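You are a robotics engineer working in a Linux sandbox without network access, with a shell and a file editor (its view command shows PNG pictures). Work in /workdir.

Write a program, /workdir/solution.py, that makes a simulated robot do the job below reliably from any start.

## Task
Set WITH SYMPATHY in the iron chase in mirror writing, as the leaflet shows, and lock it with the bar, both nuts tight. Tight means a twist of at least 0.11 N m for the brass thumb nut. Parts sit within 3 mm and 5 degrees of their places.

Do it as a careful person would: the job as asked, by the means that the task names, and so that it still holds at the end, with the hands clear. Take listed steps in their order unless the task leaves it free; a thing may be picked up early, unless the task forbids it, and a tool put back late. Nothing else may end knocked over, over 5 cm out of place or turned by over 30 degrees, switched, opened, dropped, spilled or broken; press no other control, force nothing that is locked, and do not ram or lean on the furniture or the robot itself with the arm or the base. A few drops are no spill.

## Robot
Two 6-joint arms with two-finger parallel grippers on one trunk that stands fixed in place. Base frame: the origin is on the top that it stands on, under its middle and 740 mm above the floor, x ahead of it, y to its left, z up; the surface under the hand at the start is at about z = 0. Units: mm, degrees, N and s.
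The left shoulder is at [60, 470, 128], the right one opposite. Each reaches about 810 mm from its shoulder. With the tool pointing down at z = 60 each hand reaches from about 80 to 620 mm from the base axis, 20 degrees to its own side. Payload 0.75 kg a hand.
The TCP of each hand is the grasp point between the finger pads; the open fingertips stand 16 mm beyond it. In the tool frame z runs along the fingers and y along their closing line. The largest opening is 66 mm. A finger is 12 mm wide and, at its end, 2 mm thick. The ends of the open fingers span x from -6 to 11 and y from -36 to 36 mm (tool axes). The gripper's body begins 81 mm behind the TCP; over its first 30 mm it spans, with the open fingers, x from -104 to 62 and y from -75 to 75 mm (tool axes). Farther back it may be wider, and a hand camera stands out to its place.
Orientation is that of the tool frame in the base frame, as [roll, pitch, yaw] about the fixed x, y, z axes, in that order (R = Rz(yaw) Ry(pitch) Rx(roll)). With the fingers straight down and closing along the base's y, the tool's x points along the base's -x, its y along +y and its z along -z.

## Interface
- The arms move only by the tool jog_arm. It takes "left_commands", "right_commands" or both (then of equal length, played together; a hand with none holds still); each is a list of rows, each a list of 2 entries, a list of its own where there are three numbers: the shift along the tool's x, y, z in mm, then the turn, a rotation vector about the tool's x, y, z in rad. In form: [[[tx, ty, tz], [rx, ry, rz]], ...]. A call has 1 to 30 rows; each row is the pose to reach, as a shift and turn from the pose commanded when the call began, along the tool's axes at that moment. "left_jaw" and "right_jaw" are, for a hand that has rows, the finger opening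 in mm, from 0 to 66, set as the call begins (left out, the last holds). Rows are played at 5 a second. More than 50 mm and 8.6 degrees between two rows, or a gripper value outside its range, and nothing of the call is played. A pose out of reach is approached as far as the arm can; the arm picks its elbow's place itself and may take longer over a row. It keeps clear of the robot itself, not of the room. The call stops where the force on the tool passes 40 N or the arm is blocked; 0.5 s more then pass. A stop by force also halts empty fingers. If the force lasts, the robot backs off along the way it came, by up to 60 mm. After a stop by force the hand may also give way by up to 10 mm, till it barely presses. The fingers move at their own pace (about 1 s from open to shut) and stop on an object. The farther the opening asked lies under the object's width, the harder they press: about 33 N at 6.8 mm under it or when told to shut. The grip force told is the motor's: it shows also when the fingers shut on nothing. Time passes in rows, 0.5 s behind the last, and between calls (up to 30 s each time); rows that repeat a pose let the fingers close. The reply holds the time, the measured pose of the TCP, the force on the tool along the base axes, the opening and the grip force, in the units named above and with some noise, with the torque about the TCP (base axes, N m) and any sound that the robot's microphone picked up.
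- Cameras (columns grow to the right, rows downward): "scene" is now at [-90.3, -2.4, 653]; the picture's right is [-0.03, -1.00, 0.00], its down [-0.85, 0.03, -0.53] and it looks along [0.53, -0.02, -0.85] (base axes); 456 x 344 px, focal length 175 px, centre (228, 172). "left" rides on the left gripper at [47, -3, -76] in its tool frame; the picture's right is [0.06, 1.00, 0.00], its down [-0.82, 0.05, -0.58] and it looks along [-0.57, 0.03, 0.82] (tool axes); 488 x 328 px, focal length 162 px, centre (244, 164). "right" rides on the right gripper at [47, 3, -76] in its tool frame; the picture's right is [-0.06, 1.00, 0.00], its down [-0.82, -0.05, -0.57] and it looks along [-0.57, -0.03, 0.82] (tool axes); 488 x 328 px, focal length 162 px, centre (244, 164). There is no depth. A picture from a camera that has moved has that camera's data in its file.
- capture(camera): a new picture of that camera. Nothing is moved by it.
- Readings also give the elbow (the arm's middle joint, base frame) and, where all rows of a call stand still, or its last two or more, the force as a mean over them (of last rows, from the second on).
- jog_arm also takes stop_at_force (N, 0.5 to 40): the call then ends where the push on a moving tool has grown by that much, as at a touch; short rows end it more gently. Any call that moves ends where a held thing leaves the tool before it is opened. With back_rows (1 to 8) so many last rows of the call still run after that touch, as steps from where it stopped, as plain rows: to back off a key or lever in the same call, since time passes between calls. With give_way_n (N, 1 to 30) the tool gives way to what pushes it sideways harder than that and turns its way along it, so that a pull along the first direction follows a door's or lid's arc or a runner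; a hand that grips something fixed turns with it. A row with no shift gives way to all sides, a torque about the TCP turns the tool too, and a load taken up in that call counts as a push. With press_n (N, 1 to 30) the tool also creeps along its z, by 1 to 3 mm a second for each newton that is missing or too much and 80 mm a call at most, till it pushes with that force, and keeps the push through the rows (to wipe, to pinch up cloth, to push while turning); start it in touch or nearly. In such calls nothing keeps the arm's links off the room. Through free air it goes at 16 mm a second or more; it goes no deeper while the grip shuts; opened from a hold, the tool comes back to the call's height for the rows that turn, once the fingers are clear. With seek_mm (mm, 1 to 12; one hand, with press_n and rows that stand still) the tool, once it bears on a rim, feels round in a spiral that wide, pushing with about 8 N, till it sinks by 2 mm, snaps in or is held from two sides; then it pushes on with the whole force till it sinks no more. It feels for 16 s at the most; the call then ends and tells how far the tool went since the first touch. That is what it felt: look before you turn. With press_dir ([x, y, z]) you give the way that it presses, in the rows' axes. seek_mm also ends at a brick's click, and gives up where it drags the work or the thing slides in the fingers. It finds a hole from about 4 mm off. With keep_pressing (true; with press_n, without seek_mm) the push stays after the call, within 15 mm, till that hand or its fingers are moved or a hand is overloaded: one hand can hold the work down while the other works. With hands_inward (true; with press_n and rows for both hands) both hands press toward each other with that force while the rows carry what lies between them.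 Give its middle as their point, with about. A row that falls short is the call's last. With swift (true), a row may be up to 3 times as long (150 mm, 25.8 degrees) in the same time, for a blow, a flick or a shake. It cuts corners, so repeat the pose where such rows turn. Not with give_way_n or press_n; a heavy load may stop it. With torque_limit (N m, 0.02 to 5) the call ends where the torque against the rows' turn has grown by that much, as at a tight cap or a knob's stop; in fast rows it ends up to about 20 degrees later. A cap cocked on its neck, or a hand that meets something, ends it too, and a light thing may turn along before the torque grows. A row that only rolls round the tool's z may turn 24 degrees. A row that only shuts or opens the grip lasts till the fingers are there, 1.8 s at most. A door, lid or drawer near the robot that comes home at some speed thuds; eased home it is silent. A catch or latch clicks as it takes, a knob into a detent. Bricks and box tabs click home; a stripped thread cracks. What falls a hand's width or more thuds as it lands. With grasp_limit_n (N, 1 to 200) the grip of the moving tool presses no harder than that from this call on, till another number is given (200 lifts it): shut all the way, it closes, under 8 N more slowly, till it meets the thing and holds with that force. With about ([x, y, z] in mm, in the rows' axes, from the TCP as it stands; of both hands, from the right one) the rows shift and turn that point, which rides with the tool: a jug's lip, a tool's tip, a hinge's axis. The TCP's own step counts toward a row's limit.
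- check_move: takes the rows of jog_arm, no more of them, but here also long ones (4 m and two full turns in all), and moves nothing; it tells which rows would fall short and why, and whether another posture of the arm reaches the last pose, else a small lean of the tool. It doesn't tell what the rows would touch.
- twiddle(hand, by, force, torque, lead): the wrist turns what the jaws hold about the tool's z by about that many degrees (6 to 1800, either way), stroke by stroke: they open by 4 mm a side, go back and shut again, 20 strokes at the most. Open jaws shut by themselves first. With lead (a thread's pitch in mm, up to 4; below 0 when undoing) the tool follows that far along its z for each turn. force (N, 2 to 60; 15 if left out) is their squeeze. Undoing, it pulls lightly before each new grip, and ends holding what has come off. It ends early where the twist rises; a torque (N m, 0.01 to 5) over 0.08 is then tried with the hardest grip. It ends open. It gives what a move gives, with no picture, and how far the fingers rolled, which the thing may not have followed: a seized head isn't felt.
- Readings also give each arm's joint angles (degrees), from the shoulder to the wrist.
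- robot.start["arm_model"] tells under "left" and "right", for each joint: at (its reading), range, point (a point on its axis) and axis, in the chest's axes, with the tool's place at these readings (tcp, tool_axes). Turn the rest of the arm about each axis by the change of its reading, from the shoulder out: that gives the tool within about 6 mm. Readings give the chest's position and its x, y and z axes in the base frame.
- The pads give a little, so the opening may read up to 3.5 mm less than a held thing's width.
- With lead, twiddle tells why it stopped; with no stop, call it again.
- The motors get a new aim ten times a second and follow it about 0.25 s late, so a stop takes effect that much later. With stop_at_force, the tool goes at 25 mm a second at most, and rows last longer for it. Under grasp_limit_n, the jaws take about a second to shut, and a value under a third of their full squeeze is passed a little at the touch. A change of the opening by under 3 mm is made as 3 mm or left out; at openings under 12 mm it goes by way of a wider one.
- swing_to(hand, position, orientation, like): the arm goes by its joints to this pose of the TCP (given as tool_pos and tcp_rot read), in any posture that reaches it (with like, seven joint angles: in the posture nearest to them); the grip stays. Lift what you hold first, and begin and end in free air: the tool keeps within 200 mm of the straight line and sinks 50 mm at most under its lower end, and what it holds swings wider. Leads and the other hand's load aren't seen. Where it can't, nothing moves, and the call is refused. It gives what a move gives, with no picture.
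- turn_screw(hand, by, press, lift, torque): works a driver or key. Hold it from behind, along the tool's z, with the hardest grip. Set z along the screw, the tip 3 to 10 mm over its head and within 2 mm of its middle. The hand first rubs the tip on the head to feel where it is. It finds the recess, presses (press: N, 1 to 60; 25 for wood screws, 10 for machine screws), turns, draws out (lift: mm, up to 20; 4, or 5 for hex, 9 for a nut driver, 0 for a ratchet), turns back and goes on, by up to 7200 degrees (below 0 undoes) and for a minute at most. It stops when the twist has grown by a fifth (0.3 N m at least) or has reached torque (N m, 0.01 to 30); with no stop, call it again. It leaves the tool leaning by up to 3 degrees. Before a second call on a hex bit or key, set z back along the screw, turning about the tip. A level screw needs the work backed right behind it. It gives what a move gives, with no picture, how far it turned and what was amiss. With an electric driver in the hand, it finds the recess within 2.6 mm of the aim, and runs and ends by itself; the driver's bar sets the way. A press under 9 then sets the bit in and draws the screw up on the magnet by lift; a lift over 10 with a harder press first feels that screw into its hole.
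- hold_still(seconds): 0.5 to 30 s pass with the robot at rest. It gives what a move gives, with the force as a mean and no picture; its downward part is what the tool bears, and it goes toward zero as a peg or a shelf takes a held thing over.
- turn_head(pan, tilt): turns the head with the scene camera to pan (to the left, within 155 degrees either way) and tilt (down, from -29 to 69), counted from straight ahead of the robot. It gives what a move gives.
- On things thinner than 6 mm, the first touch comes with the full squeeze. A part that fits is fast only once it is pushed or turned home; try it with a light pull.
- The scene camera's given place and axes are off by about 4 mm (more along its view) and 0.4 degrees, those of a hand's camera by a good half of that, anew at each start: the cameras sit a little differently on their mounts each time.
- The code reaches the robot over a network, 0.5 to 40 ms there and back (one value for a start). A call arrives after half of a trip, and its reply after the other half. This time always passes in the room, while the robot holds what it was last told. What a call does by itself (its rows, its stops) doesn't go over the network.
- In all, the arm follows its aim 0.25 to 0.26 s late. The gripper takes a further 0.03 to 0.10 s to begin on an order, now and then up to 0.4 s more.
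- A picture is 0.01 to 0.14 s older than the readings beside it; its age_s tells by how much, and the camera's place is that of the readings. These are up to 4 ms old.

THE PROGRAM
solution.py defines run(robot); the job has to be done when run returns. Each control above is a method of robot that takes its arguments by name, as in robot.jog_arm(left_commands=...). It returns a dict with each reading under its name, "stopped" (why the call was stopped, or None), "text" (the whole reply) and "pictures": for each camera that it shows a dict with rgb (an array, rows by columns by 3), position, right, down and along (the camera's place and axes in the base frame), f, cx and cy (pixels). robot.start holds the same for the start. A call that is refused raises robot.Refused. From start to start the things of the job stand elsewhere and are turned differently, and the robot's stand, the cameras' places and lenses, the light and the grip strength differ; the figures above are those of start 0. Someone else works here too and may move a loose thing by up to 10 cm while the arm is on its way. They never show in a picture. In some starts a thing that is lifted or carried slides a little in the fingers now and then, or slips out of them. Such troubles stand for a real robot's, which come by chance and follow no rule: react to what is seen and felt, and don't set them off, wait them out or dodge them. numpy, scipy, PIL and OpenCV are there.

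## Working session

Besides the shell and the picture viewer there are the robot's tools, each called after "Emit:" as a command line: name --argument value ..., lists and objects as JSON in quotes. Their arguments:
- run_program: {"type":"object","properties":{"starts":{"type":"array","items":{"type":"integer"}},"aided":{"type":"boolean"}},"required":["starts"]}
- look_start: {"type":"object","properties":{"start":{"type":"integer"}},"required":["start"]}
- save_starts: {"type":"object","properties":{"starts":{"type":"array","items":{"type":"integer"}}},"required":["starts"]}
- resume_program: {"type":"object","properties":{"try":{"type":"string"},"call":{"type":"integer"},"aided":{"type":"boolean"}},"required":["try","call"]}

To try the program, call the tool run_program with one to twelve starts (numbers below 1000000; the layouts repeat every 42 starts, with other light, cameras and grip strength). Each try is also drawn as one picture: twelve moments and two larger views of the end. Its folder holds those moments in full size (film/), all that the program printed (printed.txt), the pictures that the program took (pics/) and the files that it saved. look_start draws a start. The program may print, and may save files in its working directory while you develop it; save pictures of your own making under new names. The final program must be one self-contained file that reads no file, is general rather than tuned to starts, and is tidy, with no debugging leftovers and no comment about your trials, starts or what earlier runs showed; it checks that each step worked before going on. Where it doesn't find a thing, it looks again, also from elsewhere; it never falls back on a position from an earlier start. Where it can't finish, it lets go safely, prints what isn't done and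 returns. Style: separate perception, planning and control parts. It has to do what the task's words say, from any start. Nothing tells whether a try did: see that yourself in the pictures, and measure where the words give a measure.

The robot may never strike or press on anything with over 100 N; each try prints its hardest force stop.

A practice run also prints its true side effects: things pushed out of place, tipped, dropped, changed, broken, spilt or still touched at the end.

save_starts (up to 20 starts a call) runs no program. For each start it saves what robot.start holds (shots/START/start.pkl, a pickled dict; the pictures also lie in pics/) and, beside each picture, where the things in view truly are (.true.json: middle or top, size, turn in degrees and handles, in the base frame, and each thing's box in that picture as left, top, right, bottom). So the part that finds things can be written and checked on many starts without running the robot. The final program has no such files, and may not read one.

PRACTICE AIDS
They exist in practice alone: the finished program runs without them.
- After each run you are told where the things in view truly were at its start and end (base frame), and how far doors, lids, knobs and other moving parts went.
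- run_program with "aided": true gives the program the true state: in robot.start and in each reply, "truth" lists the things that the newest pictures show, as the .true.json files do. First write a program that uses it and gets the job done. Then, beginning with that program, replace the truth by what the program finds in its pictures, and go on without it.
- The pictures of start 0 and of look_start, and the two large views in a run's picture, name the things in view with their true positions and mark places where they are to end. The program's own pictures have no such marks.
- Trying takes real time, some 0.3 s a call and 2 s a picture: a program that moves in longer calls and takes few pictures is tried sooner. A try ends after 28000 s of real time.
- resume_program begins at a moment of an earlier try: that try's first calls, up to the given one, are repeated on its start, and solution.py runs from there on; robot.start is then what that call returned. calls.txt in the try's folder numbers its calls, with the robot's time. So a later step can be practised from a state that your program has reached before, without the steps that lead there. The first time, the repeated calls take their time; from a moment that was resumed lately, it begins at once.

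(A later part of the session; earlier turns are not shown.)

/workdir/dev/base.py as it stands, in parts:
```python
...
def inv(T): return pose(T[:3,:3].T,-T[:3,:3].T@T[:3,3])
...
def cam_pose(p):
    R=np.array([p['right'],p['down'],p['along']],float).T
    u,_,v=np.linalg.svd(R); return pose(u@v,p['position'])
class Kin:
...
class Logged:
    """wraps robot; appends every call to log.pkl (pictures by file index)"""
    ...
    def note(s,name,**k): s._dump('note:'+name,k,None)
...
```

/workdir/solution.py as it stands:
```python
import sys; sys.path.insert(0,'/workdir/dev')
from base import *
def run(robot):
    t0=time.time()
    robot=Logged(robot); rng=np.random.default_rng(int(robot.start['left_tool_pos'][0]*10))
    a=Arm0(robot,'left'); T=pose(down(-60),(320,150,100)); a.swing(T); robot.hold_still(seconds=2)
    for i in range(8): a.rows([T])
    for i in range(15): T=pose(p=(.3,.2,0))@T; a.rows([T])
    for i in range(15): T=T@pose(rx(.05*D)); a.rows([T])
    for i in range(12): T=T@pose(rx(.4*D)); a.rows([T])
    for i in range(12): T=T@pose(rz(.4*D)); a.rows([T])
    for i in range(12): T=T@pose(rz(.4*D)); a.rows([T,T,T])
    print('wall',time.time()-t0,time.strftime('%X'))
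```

```bash
mkdir -p /workdir/src; cd /workdir; cat > src/10_geometry.py <<'E'
"""Sets WITH SYMPATHY in the iron chase in mirror writing and locks it with the bar and both nuts.

All places are in the mat's frame: origin on the table under the mat's middle, x away from the robot,
z up; lengths in mm, angles in rad. The file has four parts: shapes, perception, planning and control.
"""
import itertools

import cv2
import numpy as np
from scipy import ndimage
from scipy.spatial.transform import Rotation

DEG = np.pi / 180
UP = np.array([0.0, 0.0, 1.0])


# ======================================================================================================
# Shapes
# ======================================================================================================

def rx(a):
    c, s = np.cos(a), np.sin(a)
    return np.array([[1, 0, 0], [0, c, -s], [0, s, c]])


def ry(a):
    c, s = np.cos(a), np.sin(a)
    return np.array([[c, 0, s], [0, 1, 0], [-s, 0, c]])


def rz(a):
    c, s = np.cos(a), np.sin(a)
    return np.array([[c, -s, 0], [s, c, 0], [0, 0, 1]])


def turn(vector):
    return cv2.Rodrigues(np.array(vector, float))[0]


def turn_vector(rotation):
    return Rotation.from_matrix(rotation).as_rotvec()


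def pose(rotation=None, position=(0, 0, 0)):
    result = np.eye(4)
    if rotation is not None:
        result[:3, :3] = rotation
    result[:3, 3] = position
    return result


def shift(x=0.0, y=0.0, z=0.0):
    return pose(position=(x, y, z))


def inverse(frame):
    return pose(frame[:3, :3].T, -frame[:3, :3].T @ frame[:3, 3])


def apply(frame, points):
    return np.asarray(points) @ frame[:3, :3].T + frame[:3, 3]


def nudged(frame, step):
    """The frame shifted by step[:3] and turned about its own origin by step[3:6], in outer axes."""
    return pose(turn(step[3:6]) @ frame[:3, :3], frame[:3, 3] + step[:3])


def difference(frame, other):
    """The step that nudges other into frame."""
    return np.r_[frame[:3, 3] - other[:3, 3], turn_vector(frame[:3, :3] @ other[:3, :3].T)]


def heading(frame):
    return np.arctan2(frame[1, 0], frame[0, 0])


def lean(frame):
    return np.arccos(np.clip(frame[2, 2], -1, 1))


def unit(vectors):
    return vectors / np.maximum(np.linalg.norm(vectors, axis=-1, keepdims=True), 1e-9)


def lattice(*axes):
    return np.stack(np.meshgrid(*axes, indexing='ij'), -1).reshape(-1, len(axes))


def tool_down(yaw, tilt=0.0):
    """Tool axes with the fingers down and the camera looking along yaw; tilt leans the tips that way."""
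    return rz(yaw) @ ry(np.pi - tilt)


MAT_HALF = np.array([139.0, 399.0])
MAT_TOP = 11.0
GRID_PITCH = 20.0
E
cat > src/30_camera.py <<'E'


# ======================================================================================================
# Perception: cameras and the mat
# ======================================================================================================

def reported_pose(picture):
    left, _, right = np.linalg.svd(np.array([picture['right'], picture['down'], picture['along']]).T)
    return pose(left @ right, picture['position'])


class View:
    """A picture with its camera's pose and lens (focal length and centre)."""

    def __init__(self, rgb, frame, lens):
        self.rgb, self.frame, self.lens = rgb, frame, np.array(lens, float)
        smooth = cv2.GaussianBlur(rgb.astype(np.float32), (0, 0), 1.0) + 4
        red, green, blue = np.moveaxis(smooth, -1, 0)
        self.green = (green > 1.25 * red) & (green > 1.02 * blue) & (green > 25)
        self.pale = (smooth.min(-1) > 0.72 * smooth.max(-1)) & (green > 85)

    def rays(self, pixels):
        flat = (pixels - self.lens[1:]) / self.lens[0]
        return np.concatenate([flat, np.ones(flat.shape[:-1] + (1,))], -1)

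    def on_level(self, pixels, height):
        rays = self.rays(pixels) @ self.frame[:3, :3].T
        reach = (height - self.frame[2, 3]) / np.minimum(rays[..., 2], -1e-3)
        return self.frame[:3, 3] + rays * reach[..., None]

    def project(self, points):
        local = (points - self.frame[:3, 3]) @ self.frame[:3, :3]
        return self.lens[1:] + self.lens[0] * local[..., :2] / np.maximum(local[..., 2:], 1e-3)


def mat_misfit(view, mats, stride):
    """For each mat pose (x, y, yaw): how many pixels are green beside that mat or pale upon it."""
    rows, columns = np.mgrid[0:view.green.shape[0]:stride, 0:view.green.shape[1]:stride].reshape(2, -1)
    points = view.on_level(np.c_[columns, rows] + 0.5, MAT_TOP)
    near = np.linalg.norm(points - view.frame[:3, 3], axis=1) < 2.8 * view.frame[2, 3]
    green, pale = points[near & view.green[rows, columns]], points[near & view.pale[rows, columns]]

    def beyond(some, mat):
        return (np.abs((some[:, :2] - mat[:2]) @ rz(mat[2])[:2, :2]) - MAT_HALF).max(1, initial=-1e3)

    return np.array([(beyond(green, mat) > 1).sum() + (beyond(pale, mat) < -1).sum() for mat in mats])


def find_mat(picture):
    """The mat's frame in the robot's base frame, from a scene picture; None if it isn't in view."""
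    view = View(picture['rgb'], reported_pose(picture), (picture['f'], picture['cx'], picture['cy']))
    solid = cv2.morphologyEx(view.green.astype(np.uint8), cv2.MORPH_OPEN, np.ones((3, 3), np.uint8))
    labels, count = ndimage.label(ndimage.binary_dilation(solid, iterations=4))
    if count == 0:
        return None
    rows, columns = np.nonzero(solid * (labels == np.bincount(labels[solid > 0]).argmax()))
    if len(rows) < 2500:
        return None
    points = view.on_level(np.c_[columns, rows] + 0.5, MAT_TOP)[:, :2]
    corners = cv2.boxPoints(cv2.minAreaRect(points.astype(np.float32)))
    across = min(corners[1] - corners[0], corners[2] - corners[1], key=np.linalg.norm)
    mat = np.r_[corners.mean(0), np.arctan(across[1] / across[0])]
    for step in (32, 16, 8, 4, 2, 2, 1):
        choices = mat + lattice(*[(0, -1, 1)] * 3) * [step / 2, step, step / 800]
        mat = choices[mat_misfit(view, choices, 1).argmin()]
    return pose(rz(mat[2]), (mat[0], mat[1], 0))


class GridFit:
    """Finds a hand camera's pose from the lines printed on the mat."""

    def __init__(self, view):
        self.view = view
        grey = view.rgb.astype(np.float32) @ np.float32([0.3, 0.5, 0.2])
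        grey = np.log(cv2.GaussianBlur(grey, (0, 0), 1.1) + 4)
        gx, gy = cv2.Sobel(grey, -1, 1, 0) / 8, cv2.Sobel(grey, -1, 0, 1) / 8
        xx, yy, xy = (cv2.Sobel(grey, -1, *order) / 4 for order in ((2, 0), (0, 2), (1, 1)))
        ridge = np.maximum(np.hypot((xx - yy) / 2, xy) - (xx + yy) / 2, 0)
        angle = np.arctan2(cv2.GaussianBlur(-xy * ridge, (0, 0), 2),
                           cv2.GaussianBlur((yy - xx) / 2 * ridge, (0, 0), 2)) / 2
        nx, ny = np.cos(angle), np.sin(angle)
        crest = -(xx * nx * nx + 2 * xy * nx * ny + yy * ny * ny)
        offset = (gx * nx + gy * ny) / np.maximum(crest, 1e-6)
        inner = cv2.erode(view.green.astype(np.uint8), np.ones((9, 9), np.uint8))
        crest = (crest * inner * (np.abs(offset) < 0.6))[2:-2, 2:-2]
        rows, columns = np.nonzero(crest > 0.004)
        order = np.argsort(-crest[rows, columns])[:2000]
        self.weight = np.minimum(crest[rows, columns][order] / 0.03, 1)
        at = (rows[order] + 2, columns[order] + 2)
        self.pixels = np.c_[at[1] + offset[at] * nx[at], at[0] + offset[at] * ny[at]] + 0.5
        self.tangents = np.c_[ny[at], -nx[at]]

    def _marks(self):
        """Each mark's ray, the axis that its line crosses, its place on that axis and its weight."""
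        view = self.view
        points = view.on_level(self.pixels, MAT_TOP)
        along = np.abs(unit(view.on_level(self.pixels + self.tangents, MAT_TOP) - points))
        axis = (along[:, 0] > along[:, 1]).astype(int)
        near = np.linalg.norm(points - view.frame[:3, 3], axis=1) < 3.2 * (view.frame[2, 3] - MAT_TOP)
        weight = self.weight * near * (along.max(1) > 0.93)
        return view.rays(self.pixels), axis, points[np.arange(len(axis)), axis], weight

    def search(self, angle, depth):
        """Turns and lifts the camera, within these bounds, till the marks fall on a regular grid."""
        frame = self.view.frame
        rays, axis, _, weight = self._marks()
        rays = unit(rays) @ frame[:3, :3].T
        used = np.nonzero((weight > 0) & (rays[:, 2] < -0.45))[0][:600]
        rays, axis, weight = rays[used].astype(np.float32), axis[used], weight[used].astype(np.float32)
        height = frame[2, 3] - MAT_TOP
        count = int(np.ceil(angle / (np.clip(200 / height, 0.8, 1.4) * DEG)))
        turns = lattice(*[np.linspace(-angle, angle, 2 * count + 1)] * 3)
        turns = Rotation.from_rotvec(turns[np.linalg.norm(turns, axis=1) <= 1.2 * angle]).as_matrix()
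        turned = rays @ turns.astype(np.float32).transpose(0, 2, 1)
        slope = np.where(axis == 0, turned[..., 0], turned[..., 1]) / -turned[..., 2]
        families = np.c_[weight * (axis == 0), weight * (axis == 1)]
        lifts = np.linspace(-depth, depth, 2 * int(np.ceil(depth / 4)) + 1)
        scores = []
        for lift in lifts:
            phase = slope * np.float32((height + lift) * 2 * np.pi / GRID_PITCH)
            scores.append(np.hypot(np.cos(phase) @ families, np.sin(phase) @ families).sum(1))
        i, j = np.unravel_index(np.argmax(scores), (len(lifts), len(turns)))
        self.view.frame = pose(turns[j] @ frame[:3, :3], frame[:3, 3] + lifts[i] * UP)

    def choose_cell(self, expected, spread):
        """Slides the camera onto the grid; the mat's outline and the expected place say which cell."""
        _, axis, place, weight = self._marks()
        wave = -weight * np.exp(2j * np.pi * place / GRID_PITCH)
        slide = np.array([-np.angle(wave[axis == k].sum()) for k in (0, 1)]) * GRID_PITCH / (2 * np.pi)
        slides = slide + lattice(*[(-GRID_PITCH, 0, GRID_PITCH)] * 2)
        cost = mat_misfit(self.view, np.c_[-slides, np.zeros(len(slides))], 4) / 4
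        cost = cost + (((self.view.frame[:2, 3] + slides - expected[:2, 3]) / spread) ** 2).sum(1) / 2
        self.view.frame = shift(*slides[cost.argmin()]) @ self.view.frame

    def refine(self, expected, covariance):
        """Fits the pose. Returns the number of marks that fit and their information on pose and lens."""
        view, prior = self.view, np.linalg.inv(covariance)
        for width in (2.5, 1.5, 1.0, 0.7, 0.5, 0.5):
            rays, axis, place, weight = self._marks()
            rotation, origin, each = view.frame[:3, :3], view.frame[:3, 3], np.arange(len(axis))
            normal = np.zeros_like(rays)
            normal[each, axis] = origin[2] - MAT_TOP
            normal[:, 2] = (np.floor(place / GRID_PITCH) + 0.5) * GRID_PITCH - origin[axis]
            local, outer = normal @ rotation, rays @ rotation.T
            scale = view.lens[0] / np.hypot(local[:, 0], local[:, 1])
            error = scale * (local * rays).sum(1)
            slopes = np.zeros((len(axis), 9))
            slopes[each, axis] = -outer[:, 2]
            slopes[:, 2] = outer[each, axis]
            slopes[:, 3:6] = np.cross(outer, normal)
            slopes[:, 6:] = -np.c_[(local[:, :2] * rays[:, :2]).sum(1), local[:, :2]] / view.lens[0]
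            slopes *= scale[:, None]
            trust = weight / (1 + (error / width) ** 2) ** 2 / 0.6 ** 2
            information = slopes.T @ (slopes * trust[:, None])
            pull = prior @ difference(expected, view.frame) - slopes[:, :6].T @ (trust * error)
            view.frame = nudged(view.frame, np.linalg.solve(information[:6, :6] + prior, pull))
        fitting = (weight > 0) & (np.abs(error) < 0.7)
        share = weight[fitting].sum() / max(weight.sum(), 1e-9)
        count = min((fitting & (axis == 0)).sum(), (fitting & (axis == 1)).sum()) if share > 0.5 else 0
        lens_pull = -slopes[:, 6:].T @ (trust * error)
        return count, information, lens_pull


class Calibration:
    """Learns from hand pictures where an arm's tool and camera truly are for given joint readings."""

    OFFSETS, GAINS, BASE, MOUNT, LENS = slice(0, 6), slice(6, 12), slice(12, 18), slice(18, 24), slice(24, 27)
    SPREAD = np.r_[np.array([1.2, 0.8, 0.8, 3, 2, 2.5]) * DEG, [0.003] * 6, [6, 6, 2], np.array([0.25, 0.25, 0.4]) * DEG,
                   [2.5] * 3, [0.25 * DEG] * 3, [1.2, 0.7, 0.7]]
    SCATTER = np.diag(np.r_[[0.4] * 3, [0.12 * DEG] * 3] ** 2)

    def __init__(self, chain, base, mount, lens, posture):
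        self.chain, self.posture = chain, posture
        self.given_base, self.given_mount, self.given_lens = base @ shift(*chain.shoulder), mount, np.array(lens)
        self.values = np.zeros(len(self.SPREAD))
        self.covariance = np.diag(self.SPREAD ** 2)
        self.sightings = []
        self._unpack()

    def _unpack(self):
        self.shoulder = nudged(self.given_base, self.values[self.BASE])
        self.base = self.shoulder @ shift(*-self.chain.shoulder)
        self.mount = nudged(self.given_mount, self.values[self.MOUNT])
        self.lens = self.given_lens + self.values[self.LENS]

    def _true_joints(self, joints):
        return joints + self.values[self.OFFSETS] + self.values[self.GAINS] * (joints - self.posture)

    def tool(self, joints):
        return self.base @ self.chain.forward(self._true_joints(joints))

    def joints(self, tool):
        """The readings at which the tool truly has this pose; None if it is out of reach."""
        true = self.chain.solve(inverse(self.base) @ tool)
        if true is None:
            return None
        gains = self.values[self.GAINS]
        return (true - self.values[self.OFFSETS] + gains * self.posture) / (1 + gains)

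    def _camera(self, joints):
        """The camera's pose, and how it and the lens change with each of the values."""
        tool, axes, pivots = self.chain.links(self._true_joints(joints))
        tool, axes, pivots = self.base @ tool, axes @ self.base[:3, :3].T, apply(self.base, pivots)
        camera = tool @ self.mount
        slopes = np.zeros((9, len(self.values)))
        slopes[:6, self.OFFSETS] = np.c_[np.cross(axes, camera[:3, 3] - pivots), axes].T
        slopes[:6, self.GAINS] = slopes[:6, self.OFFSETS] * (joints - self.posture)
        slopes[:6, self.BASE] = np.eye(6)
        slopes[:3, 15:18] = np.cross(np.eye(3), camera[:3, 3] - self.shoulder[:3, 3]).T
        slopes[:6, self.MOUNT] = np.kron(np.eye(2), tool[:3, :3])
        slopes[6:, self.LENS] = np.eye(3)
        return camera, slopes

    def _solve(self):
        information = np.diag(self.SPREAD ** -2)
        pull = -information @ self.values
        for joints, frame, lens, weight in self.sightings:
            camera, slopes = self._camera(joints)
            error = np.r_[difference(frame, camera), lens - self.lens]
            weighted = slopes.T @ weight / (1 + error @ weight @ error / 40)
            information, pull = information + weighted @ slopes, pull + weighted @ error
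        self.covariance = np.linalg.inv(information)
        self.values = self.values + self.covariance @ pull
        self._unpack()

    def locate(self, picture, learn=True):
        """Makes a view of a hand picture, placed by the mat's grid where enough of that is seen."""
        joints = self.chain.solve(reported_pose(picture) @ inverse(self.given_mount))
        expected, slopes = self._camera(joints)
        covariance = (slopes @ self.covariance @ slopes.T)[:6, :6] + 2 * self.SCATTER
        spread = np.sqrt(np.diag(covariance))
        view = View(picture['rgb'], expected, self.lens)
        view.joints, view.located = joints, False
        grid = GridFit(view)
        if len(grid.pixels) < 100:
            return view
        if spread[3:].max() > 0.3 * DEG:
            grid.search(min(3.5 * spread[3:].max(), 8 * DEG), min(3.5 * spread[2], 24))
        grid.choose_cell(expected, spread[:2] + 1)
        count, information, lens_pull = grid.refine(expected, 4 * covariance)
        error = difference(view.frame, expected)
        view.located = count >= 40 and error @ np.linalg.solve(covariance, error) < 70
        if not view.located:
            view.frame = expected
        elif learn and count >= 100:
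            measured = np.linalg.inv(information + np.diag([1e-3] * 6 + [0.02] * 3))
            step = measured[:, 6:] @ lens_pull
            measured[:6, :6] += self.SCATTER
            self.sightings.append((joints, nudged(view.frame, step), view.lens + step[6:], np.linalg.inv(measured)))
            for _ in range(6 if len(self.sightings) < 6 else 1):
                self._solve()
        return view
E
cat > src/50_chain.py <<'E'


# ======================================================================================================
# Planning
# ======================================================================================================

class Chain:
    """An arm's nominal kinematics: waist, shoulder, elbow, forearm roll, wrist pitch and wrist roll."""

    def __init__(self, model, chest):
        points = np.array(model['point']) + chest
        tool = pose(np.array(model['tool_axes']).T, np.array(model['tcp']) + chest)
        self.shoulder = points[1]
        self.lengths = np.linalg.norm(np.diff([points[1], points[3], points[5], tool[:3, 3]], axis=0), axis=1)
        self.start = pose(Rotation.from_matrix(tool[:3, :3]).as_matrix(), tool[:3, 3])
        self.limits = np.delete(model['range'], 2, axis=0).T * DEG
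        self.limits[:, 1:3] += (self.solve(self.start) - np.delete(model['at'], 2) * DEG)[1:3]

    def links(self, joints):
        """The tool's pose, and each joint's axis and pivot."""
        waist = rz(joints[0])
        upper = waist @ ry(joints[1])
        fore = upper @ ry(joints[2])
        wrist = fore @ rz(joints[3]) @ ry(joints[4])
        elbow = self.shoulder + self.lengths[0] * upper[:, 2]
        centre = elbow + self.lengths[1] * fore[:, 2]
        return (pose(wrist @ rz(joints[5]), centre + self.lengths[2] * wrist[:, 2]),
                np.array([UP, waist[:, 1], waist[:, 1], fore[:, 2], wrist[:, 1], wrist[:, 2]]),
                np.array([self.shoulder, self.shoulder, elbow, centre, centre, centre]))

    def forward(self, joints):
        return self.links(joints)[0]

    def solve(self, tool):
        upper, fore, hand = self.lengths
        x, y, z = tool[:3, 3] - hand * tool[:3, 2] - self.shoulder
        bend = (x * x + y * y + z * z - upper ** 2 - fore ** 2) / (2 * upper * fore)
        if abs(bend) > 1:
            return None
        waist, elbow = np.arctan2(y, x), np.arccos(bend)
        shoulder = np.arctan2(np.hypot(x, y), z) - np.arctan2(fore * np.sin(elbow), upper + fore * bend)
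        rest = (rz(waist) @ ry(shoulder + elbow)).T @ tool[:3, :3]
        return np.array([waist, shoulder, elbow, np.arctan2(rest[1, 2], rest[0, 2]),
                         np.arccos(np.clip(rest[2, 2], -1, 1)), np.arctan2(rest[2, 1], -rest[2, 0])])

    def slack(self, joints):
        """How far a posture is from the joints' limits, a stretched elbow and a straight wrist."""
        if joints is None:
            return -np.pi
        return min((joints - self.limits[0]).min(), (self.limits[1] - joints).min(),
                   joints[2] - 12 * DEG, joints[4] - 10 * DEG, 110 * DEG - abs(joints[3]))
E
cat > src/70_arm.py <<'E'


# ======================================================================================================
# Control
# ======================================================================================================

class Trouble(Exception):
    """A step didn't go as planned."""


class Arm:
    """Moves one arm to true poses, allowing for its calibration and its joints' sag and friction."""

    def __init__(self, robot, name, base):
        self.robot, self.name = robot, name
        start, picture = robot.start, robot.start['pictures'][name]
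        self.chain = Chain(start['arm_model'][name], start['chest position'])
        self.joints, self.opening = self.chain.solve(self.chain.start), start[name + '_opening']
        self.calibration = Calibration(self.chain, base, inverse(self.chain.start) @ reported_pose(picture),
                                       (picture['f'], picture['cx'], picture['cy']), self.joints)
        self.aim = self.joints.copy()
        self.bias = np.zeros(6)
        self.anchor = np.eye(4)
        self.reply = start
        self.in_step = False

    def tool(self):
        return self.anchor @ self.calibration.tool(self.joints)

    def solve(self, tool):
        return self.calibration.joints(inverse(self.anchor) @ tool)

    def _read(self, reply):
        rotation = Rotation.from_euler('xyz', reply[self.name + '_tcp_rot'], degrees=True).as_matrix()
        joints = self.chain.solve(pose(rotation, reply[self.name + '_tool_pos']))
        self.joints = self.joints if joints is None else joints
        self.opening, self.reply = reply[self.name + '_opening'], reply

    def _lag(self, joints, direction):
        """Where the joints come to rest, counted from their aim, after moving in these directions."""
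        load = np.sin(joints[1])
        sag = np.array([0, 0.6 + 0.65 * load, 0.52, 0, -0.04, 0])
        friction = np.array([0.13, 0.44 + 0.47 * load, 0.38, 0.13, 0.19, 0.18])
        return (sag - direction * friction) * DEG + self.bias

    def resume_aim(self):
        """After a stop the commanded pose isn't known; this sets it anew where the arm stands."""
        aim = self.joints - self._lag(self.joints, 0)
        frame = self.chain.forward(aim)
        angles = Rotation.from_matrix(frame[:3, :3]).as_euler('xyz', degrees=True)
        try:
            self._read(self.robot.swing_to(hand=self.name, position=frame[:3, 3].tolist(), orientation=angles.tolist()))
            self.aim, self.in_step = aim, True
        except self.robot.Refused:
            pass

    def play(self, aims, **options):
        """Plays a list of joint aims as rows."""
        for first in range(0, len(aims), 30):
            batch = aims[first:first + 30]
            origin = inverse(self.chain.forward(self.aim))
            steps = [origin @ self.chain.forward(aim) for aim in batch]
            rows = [[step[:3, 3].tolist(), turn_vector(step[:3, :3]).tolist()] for step in steps]
            self._read(self.robot.jog_arm(**{self.name + '_commands': rows}, **options))
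            self.aim = batch[-1]
            if self.reply['stopped']:
                self.aim, self.in_step = self.joints - self._lag(self.joints, 0), False
                raise Trouble(f"the {self.name} arm was stopped: {self.reply['stopped']}")

    def follow(self, path, step=70.0, free=True, rest=0, **options):
        """Goes through the postures of a path, at most step mm a row, starting and ending gently."""
        corners = [self.joints] + list(path)
        dense = np.vstack([np.linspace(a, b, 10, endpoint=False) for a, b in zip(corners, corners[1:])] + [corners[-1]])
        frames = [self.chain.forward(joints) for joints in dense]
        gaps = np.array([difference(b, a) for a, b in zip(frames, frames[1:])])
        lengths = np.maximum(np.linalg.norm(gaps[:, :3], axis=1), 230 * np.linalg.norm(gaps[:, 3:], axis=1))
        along = np.r_[0, np.cumsum(lengths + 1e-6)]
        count = int(np.ceil(along[-1] / step + 0.8))
        speeds = np.minimum(1, np.minimum(np.arange(1, count + 1) * 0.6, np.arange(count, 0, -1) * 0.4))
        marks = np.cumsum(speeds) / speeds.sum() * along[-1]
        postures = np.array([np.interp(marks, along, column) for column in dense.T]).T
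        direction, aims = np.zeros(6), []
        for before, after in zip([self.joints] + list(postures), postures):
            direction = np.clip(direction + (after - before) / (0.08 * DEG), -1, 1)
            aims.append(after - self._lag(after, direction))
        self.play(aims + aims[-1:] * rest, swift=step > 22, **options)
        if free:
            moved = np.abs(direction) > 0.9
            self.bias += 0.3 * moved * np.clip(self.joints - postures[-1], -0.5 * DEG, 0.5 * DEG)

    def line(self, target):
        """The postures along the straight way from the tool's pose to a target."""
        start = self.tool()
        gap = difference(target, start)
        count = 1 + int(max(np.linalg.norm(gap[:3]) / 15, np.linalg.norm(gap[3:]) / (8 * DEG)))
        path = [self.solve(nudged(start, gap * i / count)) for i in range(1, count + 1)]
        if any(joints is None for joints in path):
            raise Trouble(f'the {self.name} arm cannot reach that far')
        return path

    def miss(self, target, lever=60.0):
        gap = difference(target, self.tool())
        return max(np.linalg.norm(gap[:3]), lever * np.linalg.norm(gap[3:]))

    def settle(self, target, tolerance, tries=8):
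        """Closes in on a near pose: joints that are well off are made to slip, the others to creep."""
        goal = self.solve(target)
        for _ in range(tries):
            if goal is None or self.miss(target) < tolerance:
                break
            before = self.joints
            error = goal - before
            push = np.clip(error / (0.1 * DEG), -1, 1)
            kick = goal - self._lag(goal, push)
            self.play([kick, kick, goal - self._lag(goal, 0)])
            self.bias += 0.4 * (np.abs(push) == 1) * np.clip(self.joints - goal, -0.3 * DEG, 0.3 * DEG)
        return self.miss(target)

    def hold(self, rows=1, **options):
        self.play([self.aim] * rows, **options)

    def set_jaw(self, width, rows=1, **options):
        self.hold(rows, **{self.name + '_jaw': float(np.clip(width, 0, 66))}, **options)

    def look(self, learn=True):
        """Takes a hand picture; where the mat places it, that also corrects the tool's pose nearby."""
        view = self.calibration.locate(self.robot.capture(camera=self.name)['pictures'][self.name], learn)
        self.joints = view.joints
        self.anchor = view.frame @ inverse(self.calibration.tool(view.joints) @ self.calibration.mount)
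        view.hand, view.opening, view.mount = self.name, self.opening, self.calibration.mount
        return view
E
cat > dev/build.sh <<'E'
#!/bin/bash
# build.sh [devmain.py] : solution.py = src/*.py (+ dev main); also dev/sol.py for offline use
cd /workdir; cat src/*.py > dev/sol.py
if [ -n "$1" ]; then cat src/*.py dev/devhead.py "$1" > solution.py; else cat src/*.py > solution.py; fi
python3 -c "import ast;ast.parse(open('solution.py').read())"
E
chmod +x dev/build.sh
cat > dev/devhead.py <<'E'


import sys, time, pickle
sys.path.insert(0, '/workdir/dev')
from base import Logged
np.set_printoptions(precision=2, suppress=True, linewidth=200)
cv2.setNumThreads(1)
_log = open('dev.txt', 'w', buffering=1)
def say(*a): print(*a, file=_log)
E
cat > dev/x_survey.py <<'E'
def run(robot):
    t0=time.time(); c0=time.process_time()
    robot=Logged(robot); rng=np.random.default_rng(1)
    mat=find_mat(robot.start['pictures']['scene']); say('mat',mat[:2,3],heading(mat)/DEG)
    arms=[Arm(robot,n,inverse(mat)) for n in ('left','right')]
    def park(a):
        a.follow([a.chain.solve(pose(tool_down(0),a.chain.shoulder+[250,0,90]))])
    for a in arms: a.resume_aim(); park(a)
    robot.capture(camera='scene')
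    st=[]
    for i,y in enumerate(np.linspace(-400,400,7)):
        for j,x in enumerate((-140,-20,100)[::1 if i%2 else -1]):
            st.append((x,y,[(50,0),(-50,-15),(10,12),(-15,0),(100,0),(-100,-10)][(i*4+j)%6]))
    for a in arms:
        mine=[]
        for x,y,(yaw,tilt) in st:
            d=[np.hypot(*(b.calibration.shoulder[:2,3]-[x,y])) for b in arms]
            if arms[int(np.argmin(d))] is a:
                for dy in (0,30,-30,60,-60):
                    q=a.solve(pose(tool_down((yaw+dy)*DEG,tilt*DEG),(x,y,130)))
                    if a.chain.slack(q)>5*DEG and min(d)>170: mine.append((q,x,y)); break
                else: say('skip',x,y)
        if a.name=='left': mine=mine[::-1]
        mine.sort(key=lambda m:0 if m[1]>-100 and abs(m[2])>390 else 1)
        for q,x,y in mine:
            a.follow([q],rest=1); v=a.look(); robot.note('view',hand=a.name,frame=v.frame,lens=v.lens,located=v.located,kind='survey')
            say(a.name,x,round(y),v.located,len(a.calibration.sightings),difference(a.tool(),a.calibration.tool(a.joints))*[1,1,1,57,57,57],(a.joints-q)/DEG,a.bias/DEG)
        c=a.calibration; say(c.values[:6]/DEG,c.values[6:12]*100,c.values[12:15],c.values[15:18]/DEG,c.values[18:21],c.values[21:24]/DEG,c.values[24:]); say('mount sd',np.sqrt(np.diag(c.covariance))[18:21])
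        # close-ups of true things, for shapes
        a.anchor=np.eye(4); n=0
        for t in sorted(robot.start['truth'],key=lambda t:t['centre'][1]):
            p=apply(inverse(mat),t['centre']); d=[np.hypot(*(b.calibration.shoulder[:2,3]-p[:2])) for b in arms]
            if arms[int(np.argmin(d))] is not a or min(d)<190: continue
            for k in range(20):
                yaw=rng.uniform(-150,150)*DEG; T=pose(tool_down(yaw),(p[0],p[1],72))@shift(-rng.uniform(5,30))
                q=a.solve(T)
                if a.chain.slack(q)>5*DEG and abs(q[5]-a.joints[5])<110*DEG and T[0,3]<150: break
            else: continue
            a.follow([q]); 
            m0=a.miss(T); c1=a.reply['clock']; m=a.settle(T,0.6,6 if n%2 else 1); n+=1
            v=a.look(); robot.note('view',hand=a.name,frame=v.frame,lens=v.lens,located=v.located,kind='close')
            say('close',t['name'],v.located,'miss',round(m0,1),round(m,1),'t',round(a.reply['clock']-c1,1),difference(a.tool(),a.calibration.tool(a.joints))*[1,1,1,57,57,57],a.bias/DEG)
            a.anchor=np.eye(4)
        say(c.values[:6]/DEG,c.values[6:12]*100,c.values[12:15],c.values[15:18]/DEG,c.values[18:21],c.values[21:24]/DEG,c.values[24:]); say('mount sd',np.sqrt(np.diag(c.covariance))[18:21])
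        a.follow(a.line(shift(z=60)@a.tool())); park(a)
        for w in (48,32,16,66): a.set_jaw(w,4); robot.capture(camera=a.name); robot.note('fingers',hand=a.name,opening=a.opening,mount=c.mount,lens=c.lens)
        robot.note('calib',hand=a.name,values=c.values,mount=c.mount,lens=c.lens,mat=mat)
    print('wall',round(time.time()-t0),'cpu',round(time.process_time()-c0))
E
dev/build.sh dev/x_survey.py; cat > tmp/t.py <<'E'
import sys; sys.path.insert(0,'dev')
from sol import *; import pickle,json,time
np.set_printoptions(precision=1,suppress=True,linewidth=190)
E=[];t=time.time()
for s in range(60):
    st=pickle.load(open(f'shots/{s}/start.pkl','rb')); m=find_mat(st['pictures']['scene'])
    ch=json.load(open(f'shots/{s}/pics/000_scene.true.json'))['things'][0]['centre']; yc=round((ch[1]-35)/50)*50+35
    E.append([m[0,3]-340,m[1,3]-yc,heading(m)/DEG])
E=np.array(E); print(E.mean(0),E.std(0),abs(E).max(0),time.time()-t)
E
python3 tmp/t.py
```

```text
[-1.4  1.6  0.2] [5.  5.1 0.4] [11.5 17.   1.3] 77.45563793182373
```

```bash
cd /workdir && ls -la . src dev runs && cat dev/build.sh
```

```text
.:
total 72
drwxr-xr-x  9 agent agent  4096 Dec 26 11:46 .
drwxr-xr-x 22 root  root   4096 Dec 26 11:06 ..
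drwxr-xr-x  3 agent agent  4096 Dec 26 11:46 dev
drwxr-xr-x  2 agent agent  4096 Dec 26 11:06 pics
drwxr-xr-x  9 agent agent  4096 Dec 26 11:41 runs
drwxr-xr-x 62 agent agent  4096 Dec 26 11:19 shots
-rw-r--r--  1 agent agent 29564 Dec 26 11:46 solution.py
drwxr-xr-x  2 agent agent  4096 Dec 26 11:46 src
drwxr-xr-x  3 agent agent  4096 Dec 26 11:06 start0
drwxr-xr-x  2 agent agent  4096 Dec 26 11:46 tmp

dev:
total 72
drwxr-xr-x 3 agent agent  4096 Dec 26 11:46 .
drwxr-xr-x 9 agent agent  4096 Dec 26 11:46 ..
drwxr-xr-x 2 agent agent  4096 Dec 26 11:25 __pycache__
-rw-r--r-- 1 agent agent  4562 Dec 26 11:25 base.py
-rwxr-xr-x 1 agent agent   313 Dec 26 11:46 build.sh
-rw-r--r-- 1 agent agent   245 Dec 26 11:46 devhead.py
-rw-r--r-- 1 agent agent  4308 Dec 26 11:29 grid.py
-rw-r--r-- 1 agent agent  1118 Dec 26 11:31 plot.py
-rw-r--r-- 1 agent agent 25910 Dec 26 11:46 sol.py
-rw-r--r-- 1 agent agent  3409 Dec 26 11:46 x_survey.py

runs:
total 36
drwxr-xr-x 9 agent agent 4096 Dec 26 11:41 .
drwxr-xr-x 9 agent agent 4096 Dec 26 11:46 ..
drwxr-xr-x 3 agent agent 4096 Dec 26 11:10 002_start1
drwxr-xr-x 4 agent agent 4096 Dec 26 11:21 005_start0
drwxr-xr-x 4 agent agent 4096 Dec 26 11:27 006_start0
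drwxr-xr-x 4 agent agent 4096 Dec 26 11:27 006_start1
drwxr-xr-x 4 agent agent 4096 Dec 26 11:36 007_start2
drwxr-xr-x 4 agent agent 4096 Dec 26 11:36 007_start3
drwxr-xr-x 4 agent agent 4096 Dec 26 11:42 008_start11

src:
total 40
drwxr-xr-x 2 agent agent  4096 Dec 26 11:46 .
drwxr-xr-x 9 agent agent  4096 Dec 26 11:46 ..
-rw-r--r-- 1 agent agent  2559 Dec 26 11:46 10_geometry.py
-rw-r--r-- 1 agent agent 13880 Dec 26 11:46 30_camera.py
-rw-r--r-- 1 agent agent  2662 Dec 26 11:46 50_chain.py
-rw-r--r-- 1 agent agent  6809 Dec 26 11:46 70_arm.py
#!/bin/bash
# build.sh [devmain.py] : solution.py = src/*.py (+ dev main); also dev/sol.py for offline use
cd /workdir; cat src/*.py > dev/sol.py
if [ -n "$1" ]; then cat src/*.py dev/devhead.py "$1" > solution.py; else cat src/*.py > solution.py; fi
python3 -c "import ast;ast.parse(open('solution.py').read())"
```

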